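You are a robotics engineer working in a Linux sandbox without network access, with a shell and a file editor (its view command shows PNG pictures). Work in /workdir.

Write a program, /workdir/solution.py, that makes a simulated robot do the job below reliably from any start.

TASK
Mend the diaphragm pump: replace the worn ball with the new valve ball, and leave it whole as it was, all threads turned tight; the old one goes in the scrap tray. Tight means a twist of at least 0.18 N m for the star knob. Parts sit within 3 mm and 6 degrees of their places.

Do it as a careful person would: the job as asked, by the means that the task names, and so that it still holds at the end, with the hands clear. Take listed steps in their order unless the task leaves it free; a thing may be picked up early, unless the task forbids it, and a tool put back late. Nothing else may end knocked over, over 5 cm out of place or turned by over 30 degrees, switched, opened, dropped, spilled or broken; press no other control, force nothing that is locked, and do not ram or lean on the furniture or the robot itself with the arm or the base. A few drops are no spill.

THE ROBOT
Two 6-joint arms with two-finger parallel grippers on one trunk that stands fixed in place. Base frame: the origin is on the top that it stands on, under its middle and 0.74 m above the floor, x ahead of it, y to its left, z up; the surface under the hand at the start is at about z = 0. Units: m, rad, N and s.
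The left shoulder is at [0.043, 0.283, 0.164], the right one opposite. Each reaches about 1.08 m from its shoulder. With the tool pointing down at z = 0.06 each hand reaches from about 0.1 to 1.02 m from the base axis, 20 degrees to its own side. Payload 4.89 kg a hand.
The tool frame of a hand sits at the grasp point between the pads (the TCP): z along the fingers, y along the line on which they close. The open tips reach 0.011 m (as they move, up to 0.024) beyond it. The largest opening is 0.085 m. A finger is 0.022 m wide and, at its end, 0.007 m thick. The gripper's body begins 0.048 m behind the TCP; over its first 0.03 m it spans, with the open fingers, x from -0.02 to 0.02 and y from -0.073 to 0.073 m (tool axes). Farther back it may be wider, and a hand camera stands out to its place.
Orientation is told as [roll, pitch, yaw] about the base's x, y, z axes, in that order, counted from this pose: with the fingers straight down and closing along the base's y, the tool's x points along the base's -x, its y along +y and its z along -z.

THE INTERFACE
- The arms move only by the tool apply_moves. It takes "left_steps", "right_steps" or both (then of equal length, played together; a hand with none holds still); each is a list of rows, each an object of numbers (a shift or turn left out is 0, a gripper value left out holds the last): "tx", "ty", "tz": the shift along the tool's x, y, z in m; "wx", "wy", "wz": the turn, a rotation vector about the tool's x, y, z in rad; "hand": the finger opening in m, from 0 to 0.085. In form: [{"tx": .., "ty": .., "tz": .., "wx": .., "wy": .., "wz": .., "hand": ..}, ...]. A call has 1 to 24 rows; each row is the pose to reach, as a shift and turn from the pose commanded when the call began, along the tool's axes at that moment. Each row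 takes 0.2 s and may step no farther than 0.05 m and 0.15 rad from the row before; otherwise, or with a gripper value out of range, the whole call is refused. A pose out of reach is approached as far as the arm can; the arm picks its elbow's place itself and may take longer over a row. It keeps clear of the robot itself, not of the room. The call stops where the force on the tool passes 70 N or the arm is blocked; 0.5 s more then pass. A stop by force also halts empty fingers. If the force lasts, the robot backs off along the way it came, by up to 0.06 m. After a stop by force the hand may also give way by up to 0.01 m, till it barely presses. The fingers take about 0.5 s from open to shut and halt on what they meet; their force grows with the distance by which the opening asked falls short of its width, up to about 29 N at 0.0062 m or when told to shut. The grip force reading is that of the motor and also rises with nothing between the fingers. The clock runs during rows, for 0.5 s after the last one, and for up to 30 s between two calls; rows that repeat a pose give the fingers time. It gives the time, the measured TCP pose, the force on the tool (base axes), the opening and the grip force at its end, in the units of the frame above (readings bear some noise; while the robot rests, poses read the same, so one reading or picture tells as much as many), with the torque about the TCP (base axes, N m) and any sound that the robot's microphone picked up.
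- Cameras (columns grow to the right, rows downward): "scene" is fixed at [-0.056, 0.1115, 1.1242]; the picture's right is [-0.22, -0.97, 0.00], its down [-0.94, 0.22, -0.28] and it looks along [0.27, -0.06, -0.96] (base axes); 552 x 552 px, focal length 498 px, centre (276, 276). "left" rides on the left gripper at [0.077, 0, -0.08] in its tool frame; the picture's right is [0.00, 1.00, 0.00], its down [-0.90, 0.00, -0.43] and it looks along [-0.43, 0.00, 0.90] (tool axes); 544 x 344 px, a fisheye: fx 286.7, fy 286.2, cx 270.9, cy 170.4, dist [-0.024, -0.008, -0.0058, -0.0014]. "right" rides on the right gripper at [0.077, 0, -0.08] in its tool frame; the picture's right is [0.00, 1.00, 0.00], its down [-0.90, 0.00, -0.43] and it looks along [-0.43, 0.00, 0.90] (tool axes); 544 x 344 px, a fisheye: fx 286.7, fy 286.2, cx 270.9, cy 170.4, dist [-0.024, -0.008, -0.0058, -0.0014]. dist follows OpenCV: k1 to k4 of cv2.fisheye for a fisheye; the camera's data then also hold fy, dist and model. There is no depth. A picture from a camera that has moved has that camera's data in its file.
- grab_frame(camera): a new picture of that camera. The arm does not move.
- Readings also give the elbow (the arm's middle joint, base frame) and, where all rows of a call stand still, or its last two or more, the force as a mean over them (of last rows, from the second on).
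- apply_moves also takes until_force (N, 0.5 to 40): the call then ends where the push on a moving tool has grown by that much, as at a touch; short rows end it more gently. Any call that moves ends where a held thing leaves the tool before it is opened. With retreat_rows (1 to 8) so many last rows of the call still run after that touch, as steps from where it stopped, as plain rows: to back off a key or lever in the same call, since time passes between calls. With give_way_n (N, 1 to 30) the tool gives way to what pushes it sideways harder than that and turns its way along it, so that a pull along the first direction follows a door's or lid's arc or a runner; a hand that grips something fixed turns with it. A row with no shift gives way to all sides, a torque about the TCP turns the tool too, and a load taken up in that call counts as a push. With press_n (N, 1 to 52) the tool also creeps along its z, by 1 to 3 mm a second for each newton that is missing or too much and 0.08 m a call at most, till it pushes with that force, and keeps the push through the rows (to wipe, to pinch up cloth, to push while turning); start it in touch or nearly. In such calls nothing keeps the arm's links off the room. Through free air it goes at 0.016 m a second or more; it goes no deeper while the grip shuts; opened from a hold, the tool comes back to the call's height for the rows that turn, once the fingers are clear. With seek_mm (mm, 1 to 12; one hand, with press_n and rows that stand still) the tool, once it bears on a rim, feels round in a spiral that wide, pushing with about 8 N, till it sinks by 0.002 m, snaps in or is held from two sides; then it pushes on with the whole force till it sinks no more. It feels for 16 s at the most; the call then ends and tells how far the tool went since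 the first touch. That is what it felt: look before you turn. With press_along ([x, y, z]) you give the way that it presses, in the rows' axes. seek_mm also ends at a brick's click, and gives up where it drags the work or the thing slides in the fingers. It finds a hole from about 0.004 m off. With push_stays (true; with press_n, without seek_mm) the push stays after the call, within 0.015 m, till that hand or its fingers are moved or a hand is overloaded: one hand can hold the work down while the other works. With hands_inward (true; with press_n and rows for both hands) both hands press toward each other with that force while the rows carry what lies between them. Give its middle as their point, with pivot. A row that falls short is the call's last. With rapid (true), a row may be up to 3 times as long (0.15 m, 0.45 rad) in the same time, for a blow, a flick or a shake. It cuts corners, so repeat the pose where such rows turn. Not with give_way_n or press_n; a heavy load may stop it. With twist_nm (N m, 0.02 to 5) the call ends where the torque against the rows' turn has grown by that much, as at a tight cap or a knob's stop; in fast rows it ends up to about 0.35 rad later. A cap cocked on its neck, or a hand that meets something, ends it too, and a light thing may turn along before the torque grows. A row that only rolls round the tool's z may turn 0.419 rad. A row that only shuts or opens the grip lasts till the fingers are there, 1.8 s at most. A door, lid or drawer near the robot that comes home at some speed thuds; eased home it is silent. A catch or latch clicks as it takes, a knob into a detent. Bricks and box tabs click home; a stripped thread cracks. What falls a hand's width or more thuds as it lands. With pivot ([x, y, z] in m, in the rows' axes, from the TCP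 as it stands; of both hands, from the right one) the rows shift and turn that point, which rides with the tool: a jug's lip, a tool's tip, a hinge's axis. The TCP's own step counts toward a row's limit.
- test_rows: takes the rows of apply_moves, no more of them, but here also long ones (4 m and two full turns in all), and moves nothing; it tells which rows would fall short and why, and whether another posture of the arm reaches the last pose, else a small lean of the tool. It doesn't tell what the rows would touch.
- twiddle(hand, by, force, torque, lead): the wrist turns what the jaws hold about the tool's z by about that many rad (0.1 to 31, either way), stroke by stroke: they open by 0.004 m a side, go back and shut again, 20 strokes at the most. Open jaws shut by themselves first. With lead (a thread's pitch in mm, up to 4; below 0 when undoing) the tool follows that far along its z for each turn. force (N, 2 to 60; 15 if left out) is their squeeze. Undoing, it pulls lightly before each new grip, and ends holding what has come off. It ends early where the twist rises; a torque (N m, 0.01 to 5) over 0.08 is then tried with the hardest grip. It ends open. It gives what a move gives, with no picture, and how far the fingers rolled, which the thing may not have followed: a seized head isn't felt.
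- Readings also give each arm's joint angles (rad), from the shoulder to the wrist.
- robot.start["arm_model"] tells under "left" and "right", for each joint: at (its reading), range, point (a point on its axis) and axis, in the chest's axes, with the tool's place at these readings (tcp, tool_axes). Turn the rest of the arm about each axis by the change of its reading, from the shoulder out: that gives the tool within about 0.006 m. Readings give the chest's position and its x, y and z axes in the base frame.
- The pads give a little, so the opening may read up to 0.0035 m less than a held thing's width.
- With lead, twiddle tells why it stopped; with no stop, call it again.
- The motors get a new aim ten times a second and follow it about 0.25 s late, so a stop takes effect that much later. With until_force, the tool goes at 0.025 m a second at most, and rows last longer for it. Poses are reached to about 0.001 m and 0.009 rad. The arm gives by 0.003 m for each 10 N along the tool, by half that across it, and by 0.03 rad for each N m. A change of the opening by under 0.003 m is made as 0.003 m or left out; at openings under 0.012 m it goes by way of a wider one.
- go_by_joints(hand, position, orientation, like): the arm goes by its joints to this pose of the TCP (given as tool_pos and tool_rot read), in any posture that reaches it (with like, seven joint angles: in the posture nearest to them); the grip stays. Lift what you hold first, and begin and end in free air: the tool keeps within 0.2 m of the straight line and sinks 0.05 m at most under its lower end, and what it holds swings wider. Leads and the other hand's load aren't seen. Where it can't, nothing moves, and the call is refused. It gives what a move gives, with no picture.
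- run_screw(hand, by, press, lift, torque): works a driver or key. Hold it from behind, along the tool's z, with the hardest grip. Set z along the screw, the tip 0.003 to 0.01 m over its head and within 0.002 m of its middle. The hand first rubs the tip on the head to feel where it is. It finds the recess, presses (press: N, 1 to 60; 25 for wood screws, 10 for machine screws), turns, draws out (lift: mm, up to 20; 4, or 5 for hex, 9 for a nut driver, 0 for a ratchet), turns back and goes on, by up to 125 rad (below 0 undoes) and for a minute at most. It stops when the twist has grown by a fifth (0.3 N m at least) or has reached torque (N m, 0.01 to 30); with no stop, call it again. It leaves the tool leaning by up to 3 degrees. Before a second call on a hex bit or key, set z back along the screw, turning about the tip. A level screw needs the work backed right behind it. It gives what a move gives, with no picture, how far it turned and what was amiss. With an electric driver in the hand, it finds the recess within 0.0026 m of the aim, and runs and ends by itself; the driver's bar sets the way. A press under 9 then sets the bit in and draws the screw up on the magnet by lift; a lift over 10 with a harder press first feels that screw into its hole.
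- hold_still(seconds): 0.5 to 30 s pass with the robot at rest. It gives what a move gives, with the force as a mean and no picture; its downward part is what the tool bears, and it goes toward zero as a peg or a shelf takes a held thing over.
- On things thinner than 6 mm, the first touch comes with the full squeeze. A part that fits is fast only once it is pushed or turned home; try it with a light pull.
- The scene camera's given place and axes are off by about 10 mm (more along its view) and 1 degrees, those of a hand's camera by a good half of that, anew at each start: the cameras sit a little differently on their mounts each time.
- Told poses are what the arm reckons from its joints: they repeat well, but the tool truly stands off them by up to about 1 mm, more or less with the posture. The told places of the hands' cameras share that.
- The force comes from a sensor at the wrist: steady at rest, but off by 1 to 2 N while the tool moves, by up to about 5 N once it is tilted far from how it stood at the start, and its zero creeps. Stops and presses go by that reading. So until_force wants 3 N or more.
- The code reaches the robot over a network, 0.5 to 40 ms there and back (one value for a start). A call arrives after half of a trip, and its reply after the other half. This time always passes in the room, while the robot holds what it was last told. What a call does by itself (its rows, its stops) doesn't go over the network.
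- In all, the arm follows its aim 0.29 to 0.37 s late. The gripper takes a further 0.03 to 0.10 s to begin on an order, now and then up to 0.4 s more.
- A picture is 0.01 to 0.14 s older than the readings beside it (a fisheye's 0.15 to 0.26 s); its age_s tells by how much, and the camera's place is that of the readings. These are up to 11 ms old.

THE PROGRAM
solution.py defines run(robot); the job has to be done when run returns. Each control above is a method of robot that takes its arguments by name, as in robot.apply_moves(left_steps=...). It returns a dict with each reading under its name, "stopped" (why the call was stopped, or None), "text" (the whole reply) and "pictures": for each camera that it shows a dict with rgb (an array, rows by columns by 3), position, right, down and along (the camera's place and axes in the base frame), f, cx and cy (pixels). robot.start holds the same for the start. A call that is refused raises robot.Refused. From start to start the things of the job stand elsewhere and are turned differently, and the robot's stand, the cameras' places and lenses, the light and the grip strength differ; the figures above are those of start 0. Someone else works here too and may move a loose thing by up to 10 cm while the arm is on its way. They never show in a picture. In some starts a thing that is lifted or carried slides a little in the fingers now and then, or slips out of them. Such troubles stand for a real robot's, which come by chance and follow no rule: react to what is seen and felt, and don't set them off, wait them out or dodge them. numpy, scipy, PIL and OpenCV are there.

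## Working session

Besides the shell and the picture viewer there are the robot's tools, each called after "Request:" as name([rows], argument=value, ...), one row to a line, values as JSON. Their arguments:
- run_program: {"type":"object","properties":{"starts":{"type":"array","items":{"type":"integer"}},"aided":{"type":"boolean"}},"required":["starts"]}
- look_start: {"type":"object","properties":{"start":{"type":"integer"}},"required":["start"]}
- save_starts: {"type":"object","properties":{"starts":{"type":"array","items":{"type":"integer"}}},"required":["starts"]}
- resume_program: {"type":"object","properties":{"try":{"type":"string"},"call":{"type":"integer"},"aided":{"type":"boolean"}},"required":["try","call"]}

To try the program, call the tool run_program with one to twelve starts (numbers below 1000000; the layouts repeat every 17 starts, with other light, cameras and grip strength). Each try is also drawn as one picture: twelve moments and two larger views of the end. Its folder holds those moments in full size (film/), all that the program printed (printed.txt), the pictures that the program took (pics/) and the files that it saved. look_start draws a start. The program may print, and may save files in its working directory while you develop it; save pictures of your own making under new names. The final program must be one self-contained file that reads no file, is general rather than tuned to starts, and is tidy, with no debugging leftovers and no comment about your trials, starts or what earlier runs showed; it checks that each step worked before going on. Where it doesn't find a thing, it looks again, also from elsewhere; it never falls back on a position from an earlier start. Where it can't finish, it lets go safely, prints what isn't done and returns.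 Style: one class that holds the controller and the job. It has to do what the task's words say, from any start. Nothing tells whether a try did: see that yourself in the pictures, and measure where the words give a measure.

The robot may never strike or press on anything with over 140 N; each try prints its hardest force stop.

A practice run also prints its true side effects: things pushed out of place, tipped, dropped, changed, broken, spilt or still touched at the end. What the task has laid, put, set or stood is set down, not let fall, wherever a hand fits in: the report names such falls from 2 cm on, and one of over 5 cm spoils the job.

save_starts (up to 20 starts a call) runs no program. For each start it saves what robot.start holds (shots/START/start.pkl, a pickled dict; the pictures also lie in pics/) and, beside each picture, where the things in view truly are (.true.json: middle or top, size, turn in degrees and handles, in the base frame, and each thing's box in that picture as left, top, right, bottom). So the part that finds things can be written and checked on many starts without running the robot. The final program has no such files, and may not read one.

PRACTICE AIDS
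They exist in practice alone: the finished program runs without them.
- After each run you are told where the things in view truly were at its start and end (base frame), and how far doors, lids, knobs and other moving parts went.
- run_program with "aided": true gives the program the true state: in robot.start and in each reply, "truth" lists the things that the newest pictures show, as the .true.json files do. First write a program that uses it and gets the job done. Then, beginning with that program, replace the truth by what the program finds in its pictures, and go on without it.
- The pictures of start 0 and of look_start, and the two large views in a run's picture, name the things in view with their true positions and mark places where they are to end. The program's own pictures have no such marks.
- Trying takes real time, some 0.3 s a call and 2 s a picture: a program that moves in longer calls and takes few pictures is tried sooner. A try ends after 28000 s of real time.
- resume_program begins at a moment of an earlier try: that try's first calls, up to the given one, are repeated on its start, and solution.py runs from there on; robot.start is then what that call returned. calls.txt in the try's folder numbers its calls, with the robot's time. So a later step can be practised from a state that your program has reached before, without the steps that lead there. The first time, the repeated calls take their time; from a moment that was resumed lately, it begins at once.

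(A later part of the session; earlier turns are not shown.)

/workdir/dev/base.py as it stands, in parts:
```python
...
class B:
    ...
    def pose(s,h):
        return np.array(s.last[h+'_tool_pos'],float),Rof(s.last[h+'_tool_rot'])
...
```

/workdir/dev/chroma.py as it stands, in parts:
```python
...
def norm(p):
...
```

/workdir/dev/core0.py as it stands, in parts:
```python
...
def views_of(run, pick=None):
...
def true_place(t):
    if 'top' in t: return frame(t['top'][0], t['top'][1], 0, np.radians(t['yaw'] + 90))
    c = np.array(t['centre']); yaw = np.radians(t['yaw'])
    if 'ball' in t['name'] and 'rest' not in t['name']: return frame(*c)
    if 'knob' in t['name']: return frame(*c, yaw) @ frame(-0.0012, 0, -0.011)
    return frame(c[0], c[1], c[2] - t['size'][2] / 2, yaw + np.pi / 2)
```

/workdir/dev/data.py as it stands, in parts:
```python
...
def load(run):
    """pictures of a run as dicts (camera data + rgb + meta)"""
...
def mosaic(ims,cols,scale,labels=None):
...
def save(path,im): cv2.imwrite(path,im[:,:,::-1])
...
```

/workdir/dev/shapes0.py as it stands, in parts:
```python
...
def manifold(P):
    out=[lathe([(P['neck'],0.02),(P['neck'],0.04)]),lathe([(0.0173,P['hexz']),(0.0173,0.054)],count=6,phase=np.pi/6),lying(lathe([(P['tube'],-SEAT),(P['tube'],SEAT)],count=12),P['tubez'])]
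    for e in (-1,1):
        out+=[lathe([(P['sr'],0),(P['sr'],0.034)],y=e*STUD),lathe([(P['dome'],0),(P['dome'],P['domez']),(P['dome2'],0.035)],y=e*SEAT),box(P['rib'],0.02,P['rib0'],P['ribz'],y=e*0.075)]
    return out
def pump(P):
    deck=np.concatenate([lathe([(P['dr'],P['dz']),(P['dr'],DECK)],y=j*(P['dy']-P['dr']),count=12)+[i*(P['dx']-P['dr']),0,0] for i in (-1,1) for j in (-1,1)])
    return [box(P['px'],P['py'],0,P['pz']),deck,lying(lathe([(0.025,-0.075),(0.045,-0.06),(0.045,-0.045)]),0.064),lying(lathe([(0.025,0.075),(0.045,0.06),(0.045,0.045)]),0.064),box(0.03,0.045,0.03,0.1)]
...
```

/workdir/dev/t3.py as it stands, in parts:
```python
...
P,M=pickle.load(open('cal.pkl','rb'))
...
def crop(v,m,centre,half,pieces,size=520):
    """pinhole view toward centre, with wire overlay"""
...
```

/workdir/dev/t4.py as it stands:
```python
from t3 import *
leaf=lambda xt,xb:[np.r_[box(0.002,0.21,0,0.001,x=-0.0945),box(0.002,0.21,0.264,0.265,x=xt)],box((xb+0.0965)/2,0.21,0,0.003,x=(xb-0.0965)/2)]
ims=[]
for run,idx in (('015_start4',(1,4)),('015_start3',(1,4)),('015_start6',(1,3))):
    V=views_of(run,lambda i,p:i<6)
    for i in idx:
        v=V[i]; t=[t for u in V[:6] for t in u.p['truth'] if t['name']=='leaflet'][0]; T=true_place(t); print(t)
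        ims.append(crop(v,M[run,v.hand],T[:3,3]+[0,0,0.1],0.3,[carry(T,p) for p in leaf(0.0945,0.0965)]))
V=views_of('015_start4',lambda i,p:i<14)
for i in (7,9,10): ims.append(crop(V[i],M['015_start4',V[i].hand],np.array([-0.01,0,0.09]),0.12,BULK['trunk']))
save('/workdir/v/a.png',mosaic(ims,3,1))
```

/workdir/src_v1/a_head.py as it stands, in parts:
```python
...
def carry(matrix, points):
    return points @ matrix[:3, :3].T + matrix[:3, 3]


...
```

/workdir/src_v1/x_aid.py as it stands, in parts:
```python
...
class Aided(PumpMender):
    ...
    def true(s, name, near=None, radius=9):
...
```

```bash
cd /workdir/dev; cat >> core0.py <<'E'
def start_truth(s, name):
    import glob, json
    for f in glob.glob(f'/workdir/shots/{s % 17}/**/*.true.json', recursive=True):
        d = json.load(open(f))
        for t in (d if isinstance(d, list) else d.get('things', [])):
            if t['name'] == name: return t
E
ls -R ../shots/3 | head -20; sed -i "s/t=\[t for u in V\[:6\] for t in u.p\['truth'\] if t\['name'\]=='leaflet'\]\[0\]/t=([t for u in __import__('data').load('..\/runs\/'+run) for t in u['truth'] if t['name']=='leaflet'])[0]/" t4.py; python3 t4.py && echo ok
```

```text
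../shots/3:
pics
start.pkl

../shots/3/pics:
000_left.json
000_left.png
000_left.true.json
000_right.json
000_right.png
000_right.true.json
000_scene.json
000_scene.png
000_scene.true.json
{'name': 'leaflet', 'centre': [0.487, -0.021, 0.133], 'size': [0.42, 0.193, 0.265], 'yaw': -79.0, 'tilt': 0, 'foot_top_z': [0.0, 0.265]}
{'name': 'leaflet', 'centre': [0.487, -0.021, 0.133], 'size': [0.42, 0.193, 0.265], 'yaw': -79.0, 'tilt': 0, 'foot_top_z': [0.0, 0.265]}
{'name': 'leaflet', 'centre': [-0.218, 0.019, 0.133], 'size': [0.42, 0.193, 0.265], 'yaw': 79.0, 'tilt': 0, 'foot_top_z': [0.0, 0.265]}
{'name': 'leaflet', 'centre': [-0.218, 0.019, 0.133], 'size': [0.42, 0.193, 0.265], 'yaw': 79.0, 'tilt': 0, 'foot_top_z': [0.0, 0.265]}
{'name': 'leaflet', 'centre': [0.522, 0.187, 0.133], 'size': [0.42, 0.193, 0.265], 'yaw': -90.0, 'tilt': 0, 'foot_top_z': [0.0, 0.265]}
{'name': 'leaflet', 'centre': [0.522, 0.187, 0.133], 'size': [0.42, 0.193, 0.265], 'yaw': -90.0, 'tilt': 0, 'foot_top_z': [0.0, 0.265]}
ok
```

View /workdir/v/a.png

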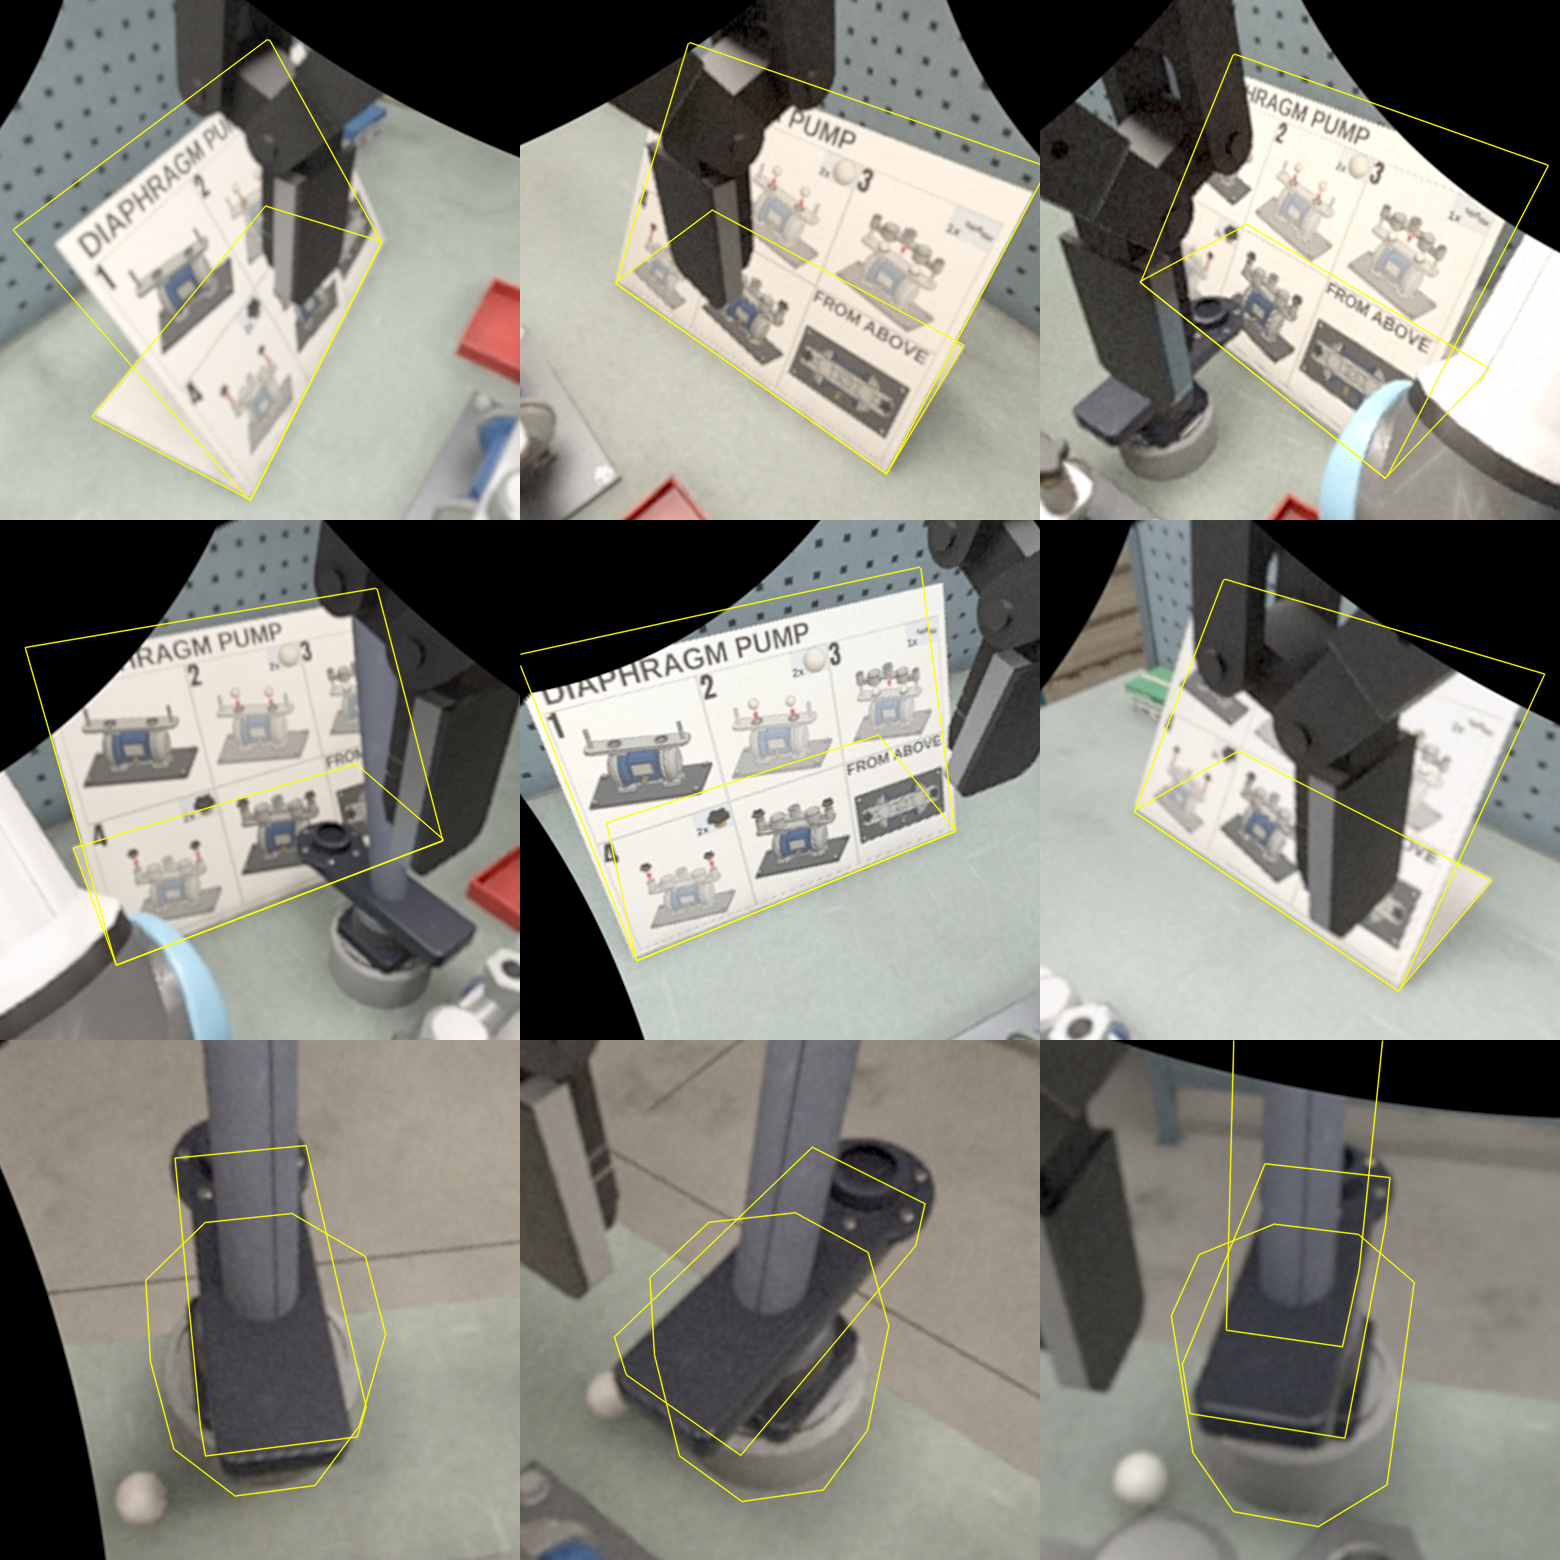

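```bash
cd /workdir; grep -h "HELD" runs/015_start*/log.txt | sed "s/{'name'.*'tilt': \([0-9.]*\).*/tilt \1/" | awk '{printf "%s | ", $0; if (NR%3==0) print ""}'; echo; grep -h -B1 -A2 "left the tool" runs/015_start*/log.txt | cut -c1-260; cd dev; cat > t5.py <<'E'
from t3 import *
V=views_of('015_start6'); v=V[-1]; t=[t for t in v.p['truth'] if 'knob' in t['name'] and t['centre'][2]<0.05][0]; print(t)
ims=[crop(v,M['015_start6',v.hand],np.array(t['centre']),0.04,[])]
V=views_of('015_start3',lambda i,p:i in (24,39,43,44,32))
for i in (39,43,44): 
    v=V[i]; t=[t for u in (V[24],) for t in u.p['truth'] if 'manifold' in t['name']][0]; T=true_place(t)
    if i==39: ims.append(crop(v,M['015_start3',v.hand],T[:3,3]+[0,0,0.035],0.04,[carry(T,p) for p in manifold(P)[:2]]))
V=views_of('015_start4',lambda i,p:i in (6,10,39))
for i in (39,):
    v=V[i]; t=[t for t in v.p['truth'] if 'manifold' in t['name']][0]; T=true_place(t)
    ims.append(crop(v,M['015_start4',v.hand],T[:3,3]+[0,0,0.035],0.04,[carry(T,p) for p in manifold(P)[:2]]))
save('/workdir/v/a.png',mosaic(ims,3,1))
E
python3 t5.py
```

```text
 185.3 HELD first knob [ 0.   0.8 -0.1] tilt 0 |  191.9 HELD first knob [-0.   0.4 -0.2] tilt 0 |  312.2 HELD second knob [ 0.8 -0.7 -0.1] tilt 0 | 
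 316.9 HELD second knob [ 1.1 -0.1  0. ] tilt 0 |  350.2 HELD manifold [ 0.  -0.6  0.5] tilt 0 |  377.7 HELD manifold [ 0.5  0.  -7. ] tilt 1 | 
 386.5 HELD manifold [-0.  -0.2  0.1] tilt 0 |  427.0 HELD worn ball [-0.2  0.4 -1.1] tilt 0 |  433.1 HELD worn ball [-0.1  0.6 -0.2] tilt 0 | 
 202.9 HELD first knob [-0.2 -0.8 -0.6] tilt 0 |  208.5 HELD first knob [-0.2 -0.1 -1. ] tilt 0 |  339.9 HELD second knob [ 1.4 -0.2  0.2] tilt 0 | 
 344.7 HELD second knob [ 1.3 -0.6 -0.3] tilt 0 |  372.6 HELD manifold [ 0.2 -0.1 -0.3] tilt 0 |  378.4 HELD manifold [-0.3 -0.2 -0.4] tilt 0 | 
 413.7 HELD worn ball [ 0.9  0.  -0.4] tilt 0 |  420.8 HELD worn ball [ 0.6 -0.4 -0.2] tilt 11 |  449.4 HELD new ball [ 0.   0.2 -0.6] tilt 0 | 
 453.7 HELD new ball [ 0.4 -0.  -0.9] tilt 0 |  476.6 HELD manifold [ 0.2  0.3 -0.1] tilt 0 |  482.4 HELD manifold [-0.4 -0.1  0.1] tilt 0 | 
 511.8 HELD first knob [-0.2 -1.   0.2] tilt 0 |  519.8 HELD first knob [-0.4 -0.6  0.2] tilt 0 |  637.0 HELD second knob [-1.   0.1  0.2] tilt 0 | 
 644.0 HELD second knob [-0.9  0.2 -0.3] tilt 0 |  179.4 HELD first knob [1.1 0.4 0.4] tilt 0 |  184.1 HELD first knob [ 0.4 -0.   0.3] tilt 0 | 
 305.9 HELD second knob [-0.5  0.4 -0.4] tilt 0 |  310.4 HELD second knob [-0.5  0.3 -1. ] tilt 0 |  341.3 HELD manifold [-1.1 -0.1 -0.9] tilt 0 | 
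 347.6 HELD manifold [-0.6  0.9 -0.3] tilt 0 |  387.6 HELD worn ball [ 0.6 -0.3 -0.5] tilt 1 |  393.3 HELD worn ball [0.5 0.  2.4] tilt 1 | 
 415.6 HELD new ball [ 0.4 -0.4  0. ] tilt 1 |  419.8 HELD new ball [ 0.  -1.   1.8] tilt 11 |  450.4 HELD manifold [-0.   1.   0.2] tilt 0 | 
 456.6 HELD manifold [0.1 0.4 0.5] tilt 0 |  482.2 HELD first knob [-0.2  0.4 -0.3] tilt 0 |  490.0 HELD first knob [-0.7 -1.   0.3] tilt 0 | 
 608.3 HELD second knob [-0.1 -0.3  0.1] tilt 0 |  614.1 HELD second knob [ 1.1  0.8 -0.4] tilt 2 |  178.9 HELD first knob [ 0.4  0.1 -0.1] tilt 0 | 

 350.2 HELD manifold [ 0.  -0.6  0.5] {'name': 'outlet manifold', 'centre': [0.164, 0.05, 0.209], 'size': [0.22, 0.042, 0.054], 'yaw': -90.0, 'tilt': 0, 'foot_top_z': [0.182, 0.236]}
 352.2     apply_moves 24 {} left [0.1707, 0.0487, 0.3394, -1.571, 0.002] w 0.0 F [-0.7, -0.3, -1.0] T [0.03, -0.1, -0.02] stopped in row 6 (left hand): the held thing left the tool; the commanded pose is now the measured one 
 357.8     apply_moves 24 {} left [0.5403, -0.0804, 0.1656, -1.571, -0.002] w 0.0 F [-0.5, 0.2, -0.2] T [-0.01, -0.07, 0.0]  
 358.9     apply_moves 2 {} left [0.5395, -0.0801, 0.1165, -1.571, -0.002] w 0.0 F [-0.3, 0.4, 0.0] T [-0.06, -0.05, 0.0]  
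--
 178.9 PUT first knob
 181.4     apply_moves 14 {} left [0.3206, 0.1407, 0.2089, 2.199, -0.002] w 0.0 F [-0.2, -0.3, 0.4] T [0.05, -0.05, 0.02] stopped in row 10 (left hand): the held thing left the tool; the commanded pose is now the measured one ['heard: thud']
 184.5     apply_moves 12 {} left [0.3192, 0.1396, 0.0886, 1.569, -0.0] w 0.0 F [-0.6, 0.0, 0.2] T [0.01, -0.09, 0.02]  
 184.5 SEARCH first knob
{'name': 'star knob', 'centre': [0.24, 0.361, 0.011], 'size': [0.033, 0.035, 0.022], 'yaw': 99.0, 'tilt': 180, 'foot_top_z': [0.0, 0.022]}
```

View /workdir/v/a.png

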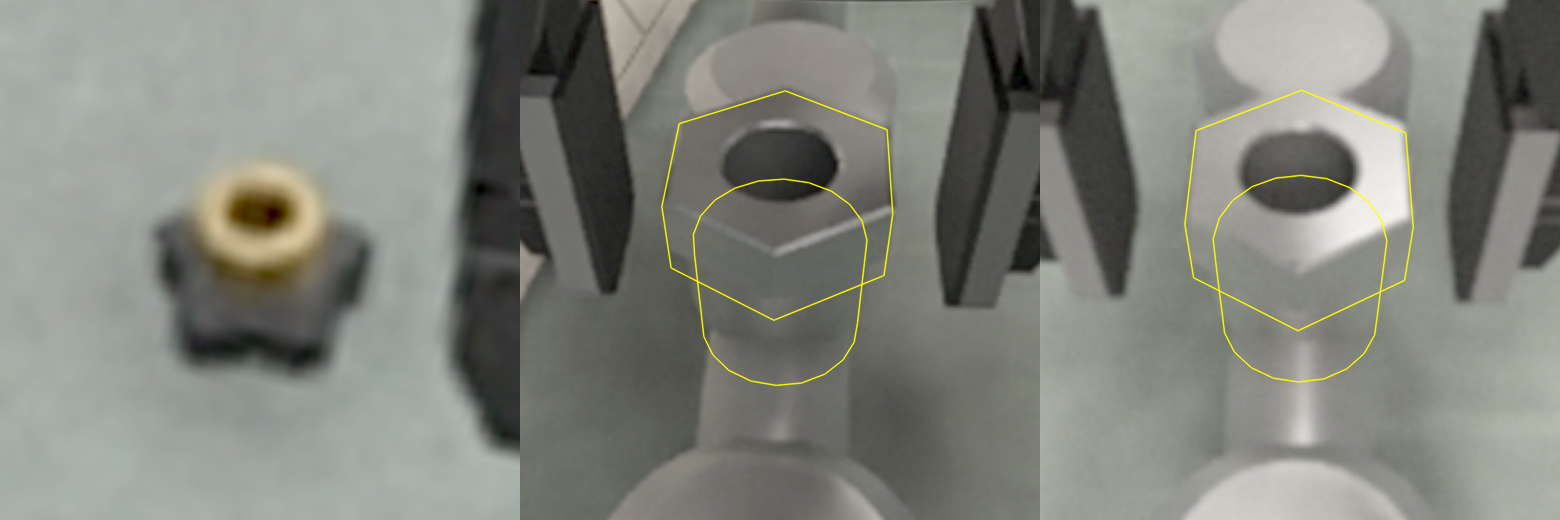

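```bash
cd /workdir/dev; cat > t6.py <<'E'
from t3 import *
ims=[]
for run,idx in (('015_start3',(25,29,36,37)),('015_start4',(29,36,37,47))):
    V=views_of(run,lambda i,p:i in idx or i==8)
    t=[t for t in V[8].p['truth'] if t['name']=='outlet manifold'][0]; T=true_place(t); T[2,3]=0
    for i in idx: ims.append(crop(V[i],M[run,V[i].hand],T[:3,3]+[0,0,0.13],0.085,[]))
save('/workdir/v/a.png',mosaic(ims,4,0.7))
E
python3 t6.py; grep -h "apply_moves" ../runs/015_start4/log.txt | grep -i "stopped" | sed 's/.*T \[[^]]*\]//' | cut -c1-100 | sed 's/[0-9.]\+/N/g' | sort | uniq -c
```

```text
      2  stopped in row N (left hand): the force on the tool changed by as much as was asked; the commanded
      9  stopped in row N (left hand): the force on the tool changed by as much as was asked; the commanded 
      1  stopped in row N (right hand): the force on the tool changed by as much as was asked; the commande
     11  stopped in row N (right hand): the force on the tool changed by as much as was asked; the commanded
```

View /workdir/v/a.png

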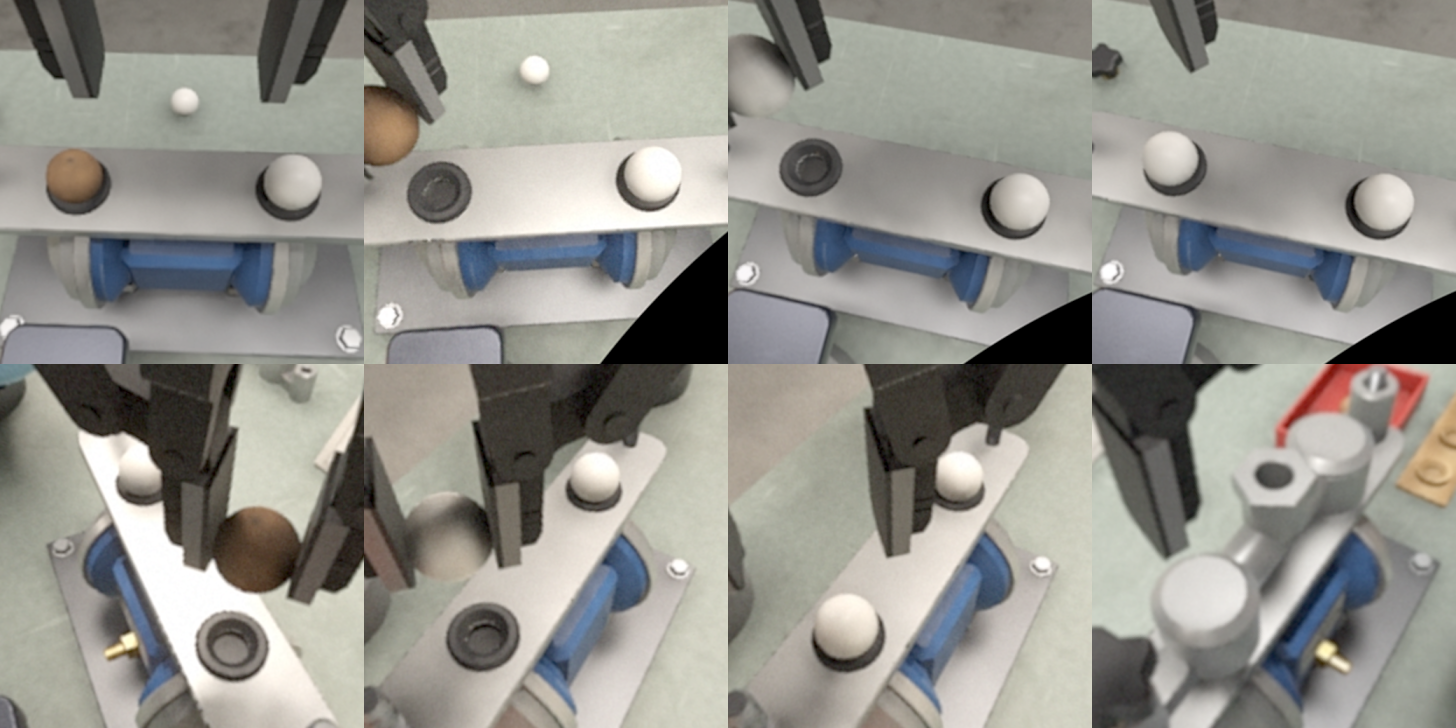

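```bash
cd /workdir; cat > src/a_head.py <<'E'
"""Mend the diaphragm pump: open it, swap the worn ball for the new one, close it and tighten it.

Parts are found by fitting their outlines to the hand cameras' pictures, which are first calibrated on the pump.
Hand poses are (x, y, z, yaw, tilt); places of things are 4 x 4 transforms in the base frame.
"""
import itertools
from types import SimpleNamespace

import cv2
import numpy as np
from scipy.spatial import ConvexHull

SIDE = {'left': 1, 'right': -1}
FLIP = np.diag([-1., 1., -1., 1.])      # hand frame (z up the wrist, camera at -x) <-> tool frame
TURN = 2 * np.pi
NOTCH = TURN / 10                       # the jaws meet a five-lobed knob alike every 36 degrees
TILTS = np.radians([-45, 55])           # how far the hand can lean close to the bench
HOVER = 0.06                            # how far the hand stands back from a part to look at it
TIGHT = 0.3                             # N m; the task asks for 0.18 at least
CELL = 0.003                            # side of a cell in maps of the bench

# The pump's frame lies on the bench under its middle, with y along its length.
DECK, SLEEVE_TOP, STUD_TOP, SEAT_LEVEL = 0.122, 0.156, 0.165, 0.133
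STUD, SEAT, PITCH, BALL = 0.098, 0.05, 0.0015, 0.0125
TRAY_FLOOR = 0.004

KIND = {'pump': 'pump', 'manifold': 'manifold', 'first knob': 'knob', 'second knob': 'knob',
        'new ball': 'ball', 'worn ball': 'ball', 'sound ball': 'ball', 'tray': 'tray', 'rest': 'rest',
        'leaflet': 'leaflet', 'stand': 'stand', 'room for the manifold': 'manifold'}
COLOUR = {'pump': 'solid', 'manifold': 'grey', 'first knob': 'dark', 'second knob': 'dark', 'new ball': 'white',
          'worn ball': 'brown', 'sound ball': 'white', 'tray': 'red', 'rest': 'brown', 'leaflet': 'white'}
KNOBS = {'first knob': 1, 'second knob': -1}


# -------------------------------------------------------------------- geometry

def rigid(shift=(0, 0, 0), turn=(0, 0, 0)):
    """The transform of a shift and a rotation vector."""
    matrix = np.eye(4)
    matrix[:3, :3] = cv2.Rodrigues(np.array(turn, float))[0]
    matrix[:3, 3] = shift
    return matrix


def frame(x=0., y=0., z=0., yaw=0., tilt=0.):
    """The transform of a pose: a place, a yaw, and a tilt about the turned y axis."""
    c, s, ct, st = np.cos(yaw), np.sin(yaw), np.cos(tilt), np.sin(tilt)
    return np.array([[c * ct, -s, c * st, x], [s * ct, c, s * st, y], [-st, 0, ct, z], [0, 0, 0, 1]])


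def pose_of(matrix, yaw_near=0.):
    """The inverse of frame(), with the yaw counted so that it lies within half a turn of yaw_near."""
    yaw = np.arctan2(-matrix[0, 1], matrix[1, 1])
    yaw += TURN * np.round((yaw_near - yaw) / TURN)
    return np.r_[matrix[:3, 3], yaw, np.arctan2(-matrix[2, 0], matrix[2, 2])]


def turn_of(matrix):
    """The rotation vector of a transform."""
    return cv2.Rodrigues(np.ascontiguousarray(matrix[:3, :3]))[0].ravel()


def carry(matrix, points):
    return points @ matrix[:3, :3].T + matrix[:3, 3]


def apart(one, other):
    """The distance between two places."""
    return np.linalg.norm(one[:3, 3] - other[:3, 3])


def upright(place):
    return place[2, 2] > 0.98


def backed(pose, distance):
    """The pose drawn back along the fingers."""
    return np.r_[carry(frame(*pose), np.array([0, 0, distance])), pose[3:]]


def line(start, goal, step, turn=0.12):
    """Evenly spaced poses from start (left out) to goal."""
    change = goal - start
    count = int(np.ceil(max(np.linalg.norm(change[:3]) / step, np.linalg.norm(change[3:]) / turn) - 1e-6))
    return [start + change * (i + 1) / count for i in range(count)]


def ring(radius, z, count=16, x=0., y=0., phase=0.):
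    angle = phase + np.arange(count) * TURN / count
    return np.c_[x + radius * np.cos(angle), y + radius * np.sin(angle), np.full(count, z)]


def lathe(*profile, **ring_options):
    """The corners of a round block with this profile of (radius, z)."""
    return np.concatenate([ring(radius, z, **ring_options) for radius, z in profile])


def drum(radius, low, high, **ring_options):
    return lathe((radius, low), (radius, high), **ring_options)


def box(half_x, half_y, low, high, x=0., y=0.):
    return np.array([[x + i * half_x, y + j * half_y, z] for i in (-1, 1) for j in (-1, 1) for z in (low, high)])


def laid(points, z):
    """A round block laid down with its axis along y at the height z."""
    return points[:, [0, 2, 1]] + [0, 0, z]


def both_ends(*blocks):
    return [block * [1, end, 1] for block in blocks for end in (-1, 1)]


# Each kind of thing as convex blocks in its own frame: y runs along it, and but for a ball it stands on z = 0.
SHAPE = {
    'pump': [box(0.065, 0.125, 0, 0.01), box(0.022, 0.078, 0.01, 0.03), box(0.03, 0.034, 0.036, 0.095),
             box(0.053, 0.006, 0.04, 0.052), box(0.02, 0.07, 0.1, 0.116),
             np.concatenate([drum(0.014, 0.115, DECK, x=x, y=y, count=12) for x in (-0.009, 0.009) for y in (-STUD, STUD)]),
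             *both_ends(laid(lathe((0.03, 0.034), (0.046, 0.047), (0.046, 0.057), (0.028, 0.075)), 0.066),
                        drum(0.004, DECK, STUD_TOP, y=STUD, count=6))],
    'manifold': [drum(0.0173, 0.042, 0.054, count=6, phase=TURN / 12), drum(0.012, 0.025, 0.042, count=12),
                 laid(drum(0.01, -SEAT, SEAT, count=12), 0.024),
                 *both_ends(drum(0.012, 0, 0.034, y=STUD), box(0.0074, 0.015, 0, 0.032, y=0.078),
                            lathe((0.0212, 0), (0.0212, 0.031), (0.0185, 0.035), y=SEAT))],
    'knob': [drum(0.0085, 0, 0.0124, count=10), drum(0.0133, 0.0124, 0.022, count=10),
             *[carry(frame(yaw=2 * k * NOTCH), np.r_[drum(0.0044, 0.0124, 0.022, x=0.0126, count=12),
                                                     box(0.001, 0.008, 0.0124, 0.022, x=0.008)]) for k in range(5)]],
    'ball': [lathe(*[(1.01 * BALL * np.cos(a), 1.01 * BALL * np.sin(a)) for a in np.linspace(-1.5, 1.5, 11)], count=20)],
    'tray': [box(0.045, 0.065, 0, TRAY_FLOOR), *both_ends(box(0.045, 0.0025, 0, 0.028, y=0.0625)),
             box(0.0025, 0.065, 0, 0.028, x=0.0425), box(0.0025, 0.065, 0, 0.028, x=-0.0425)],
    'rest': [box(0.022, 0.075, 0, 0.012)],
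    'leaflet': [box(0.0965, 0.21, 0, 0.003),
                np.r_[box(0.002, 0.21, 0, 0.001, x=-0.0945), box(0.002, 0.21, 0.264, 0.265, x=0.045)],
                np.r_[box(0.09, 0.14, 0, 0.001), box(0.002, 0.14, 0.2, 0.201, x=0.015)]],
    'stand': [drum(0.052, 0, 0.09, count=12), box(0.087, 0.032, 0.08, 0.115, x=-0.015),
              np.r_[box(0.025, 0.025, 0.1, 0.101), box(0.025, 0.025, 0.6, 0.601, x=-0.17)],
              *both_ends(drum(0.08, 0, 0.12, x=0.06, y=0.42, count=8))],
}
BULK = {**SHAPE, 'knob': [drum(0.018, 0, 0.022, count=10)], 'ball': [drum(0.013, -BALL, BALL, count=8)]}
PLANES = {kind: [np.unique(np.round(ConvexHull(block).equations, 5), axis=0) for block in blocks]
          for kind, blocks in BULK.items()}

# The ways that a thing can lie on the bench, as (tilt, the yaws to try it at), in degrees.
RESTS = {'knob': [(0, (0, 24, 48)), (180, (0, 24, 48)), (-62, range(0, 360, 30))],
         'manifold': [(0, (0,)), (90, (0, 180)), (180, (0,))], 'leaflet': [(0, (0, 180))]}

# How a part is held. Its holds are frames with y along the line of the jaws, for when it stands and when it lies;
# they come to be `depth` beyond the TCP. The jaws open to `opening` round it and read within `widths` on it.
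GRIP = {
    'knob': SimpleNamespace(standing=[frame(z=0.017, yaw=2 * k * NOTCH) for k in range(5)],
                            lying=[frame(z=0.017, yaw=2 * k * NOTCH) @ frame(x=0.004) for k in range(5)],
                            depth=0.012, opening=0.047, widths=(0.029, 0.038), symmetry=10),
    'manifold': SimpleNamespace(standing=[frame(z=0.044, yaw=TURN / 4)], lying=[frame(z=0.051)],
                                depth=0.012, opening=0.048, widths=(0.026, 0.037), symmetry=2),
    'ball': SimpleNamespace(standing=[frame(yaw=k * TURN / 48) for k in range(24)], lying=[],
                            depth=0.018, opening=0.039, widths=(0.018, 0.028), symmetry=24),
}


def lowest(kind, place):
    return min(carry(place, block)[:, 2].min() for block in SHAPE[kind])


def footprint(kind, place, size):
    """A map of size x size cells, centred on the origin, that marks what lies under the thing."""
    marks = np.zeros((size, size), np.uint8)
    for block in SHAPE[kind]:
        cells = carry(place, block)[:, 1::-1] / CELL + size // 2
        cv2.fillConvexPoly(marks, cv2.convexHull(np.round(cells).astype(np.int32)), 1)
    return marks


def fingertip(opening):
    return -np.interp(opening, [0.025, 0.05, 0.085], [0.024, 0.021, 0.011])


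def finger_blocks(opening):
    half, tip = opening / 2, fingertip(opening)
    return both_ends(box(0.011, 0.004, tip, tip + 0.04, y=half + 0.004),
                     np.r_[box(0.02, 0.016, tip + 0.04, tip + 0.041, y=half + 0.017), box(0.02, 0.035, 0.07, 0.071, y=0.04)])


def hand_spheres(opening):
    """Spheres (x, y, z, radius) in the hand frame that outline the gripper and its camera."""
    half, tip = opening / 2, fingertip(opening)
    edge = np.array([[0.011, half, tip], [0.011, half + 0.007, tip], [0.011, half + 0.009, 0], [0.02, half + 0.033, 0.02],
                     [0.02, 0.07, 0.06], [0.02, 0.067, 0.08]])
    edge = np.concatenate([edge[:1]] + [np.linspace(a, b, 4)[1:] for a, b in zip(edge, edge[1:])])
    skin = np.concatenate([edge * [i, j, 1] for i in (-1, 0, 1) for j in (-1, 1)] + [ring(0.038, 0.085, 8)])
    bodies = [[0, 0, z, 0.04] for z in (0.115, 0.15, 0.19)] + [[x, 0, 0.096, 0.023] for x in (-0.08, -0.065, 0.037)]
    return np.r_[np.c_[skin, np.zeros(len(skin))], bodies]


def placed(spheres, poses):
    """The hand's spheres at all these poses."""
    return np.concatenate([np.c_[carry(frame(*pose), spheres[:, :3]), spheres[:, 3]] for pose in poses])


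def gap(spheres, obstacles):
    """The least distance between the spheres and the obstacles; -1 if a sphere dips into the bench."""
    planes, firsts = obstacles
    if (spheres[:, 2] - spheres[:, 3]).min() < -0.001:
        return -1.
    outside = np.maximum.reduceat(planes[:, :3] @ spheres[:, :3].T + planes[:, 3:], firsts)
    return (outside - spheres[:, 3]).min()


E
cat > src/b_vision.py <<'E'
# -------------------------------------------------------------------- pictures

def ramp(values, low, high):
    return np.clip((values - low) / (high - low), 0, 1)


def tones(rgb):
    """For each pixel the logarithms of its warmth (red over blue), tint (purple over green) and lightness."""
    log = np.log(cv2.GaussianBlur(rgb.astype(np.float32), (0, 0), 0.9) + 8)
    return log @ np.array([[1, 0, -1], [0.5, -1, 0.5], [1 / 3, 1 / 3, 1 / 3]], np.float32).T


def colour_maps(tone):
    """How much each pixel shows of each colour, given its tones counted from the bench's; solid is all but bench."""
    warm, tint, light = np.moveaxis(tone, -1, 0)
    solid = np.maximum(ramp(tint, 0.008, 0.048), ramp(np.abs(warm), 0.1, 0.3))
    bench_near = cv2.dilate(np.exp(light) * (1 - solid), np.ones((7, 7))) + 1e-3
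    solid = np.maximum(solid, ramp(np.exp(light) / bench_near, 0.9, 0.2))
    red = ramp(tint, 0.2, 0.38)
    grey = solid * ramp(np.abs(warm), 0.35, 0.2) * (1 - red)
    return {'solid': solid, 'grey': grey, 'white': grey * ramp(light, -0.8, -0.25), 'red': red,
            'dark': solid * ramp(light, 0, -0.6) * (1 - red), 'brown': ramp(warm, 0.2, 0.45) * (1 - red),
            'shade': ramp(light, 0.8, -2.2)}


def lens(view, points):
    """The pixels at which points, given in the camera's axes, appear."""
    radius = np.hypot(points[..., 0], points[..., 1]) + 1e-9
    angle = np.minimum(np.arctan2(radius, points[..., 2]), 1.4)
    bent = angle * np.polyval(np.r_[view.dist[::-1], 1], angle ** 2)
    return (points[..., :2] * (bent / radius)[..., None] * view.focal + view.centre).astype(np.float32)


def sample(image, pixels):
    """The image at a table of pixels; NaN outside it."""
    return cv2.remap(image, pixels, None, cv2.INTER_LINEAR, borderValue=(np.nan,) * 4)


def mean_seen(values, axis=None):
    """The mean over what isn't NaN; 0 where all is."""
    return np.nansum(values, axis=axis) / np.maximum((~np.isnan(values)).sum(axis=axis), 1)


def rim(block, spacing=0.01):
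    """Points along the outline of a convex block, given in the camera's axes, and the outward directions there."""
    flat = block[:, :2] / np.maximum(block[:, 2:], 0.01)
    corners = block[cv2.convexHull(flat.astype(np.float32), returnPoints=False)[:, 0]]
    sides = np.roll(corners, -1, 0) - corners
    outward = np.cross(sides, corners)
    size = np.linalg.norm(outward, axis=1) + 1e-12
    run = np.r_[0, np.cumsum(size / (corners ** 2).sum(axis=1))]
    stations = np.linspace(0, run[-1], 3 + int(run[-1] / spacing), endpoint=False)
    side, share = np.divmod(np.interp(stations, run, np.arange(len(run))), 1)
    side = side.astype(int)
    return corners[side] + sides[side] * share[:, None], (outward / size[:, None])[side]


def silhouette(view, rims):
    marks = np.zeros(view.size, np.float32)
    for points, _ in rims:
        cv2.fillPoly(marks, [np.round(lens(view, points) * 8).astype(np.int32)], 1, shift=3)
    return marks


def edges(view, blocks, colour, reach):
    """Search the picture up to reach pixels across the outline of blocks that are given in the camera's axes.

    For each visible point of the outline this gives the point, its outward direction in pixels a metre, how many
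    pixels farther out the best edge lies, that edge's strength, and how solid and how coloured it is just inside.
    """
    rims = [rim(block) for block in blocks]
    points, outward = map(np.concatenate, zip(*rims))
    pixel = np.linalg.norm(points, axis=1, keepdims=True) / view.focal[0]
    middle = reach + 3
    steps = np.arange(-middle, middle + 1)
    across = lens(view, points[:, None] + (outward * pixel)[:, None] * steps[:, None])
    solid, coloured = sample(view.maps['solid'], across), sample(view.maps[colour], across)
    visible = sample(silhouette(view, rims), across[:, middle + 2:middle + 4]).max(axis=1) < 0.3
    visible &= ~np.isnan(solid[:, middle - 3:middle + 4]).any(axis=1)
    profile = (solid + coloured) / 2
    drop = np.nan_to_num(profile[:, :-4] + profile[:, 1:-3] - profile[:, 3:-1] - profile[:, 4:]) / 2
    best = (drop[:, 1:-1] - 0.3 * np.abs(steps[3:-3]) / reach).argmax(axis=1) + 1
    before, peak, after = (drop[np.arange(len(best)), best + k] for k in (-1, 0, 1))
    miss = best - reach - 1 + np.clip((after - before) / np.maximum(2 * (2 * peak - before - after), 1e-3), -1, 1)
    found = points, outward / pixel, miss, peak * (peak > 0.25), solid[:, middle - 3], coloured[:, middle - 3]
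    return [values[visible] for values in found]


E
```

```text
(no output)
```

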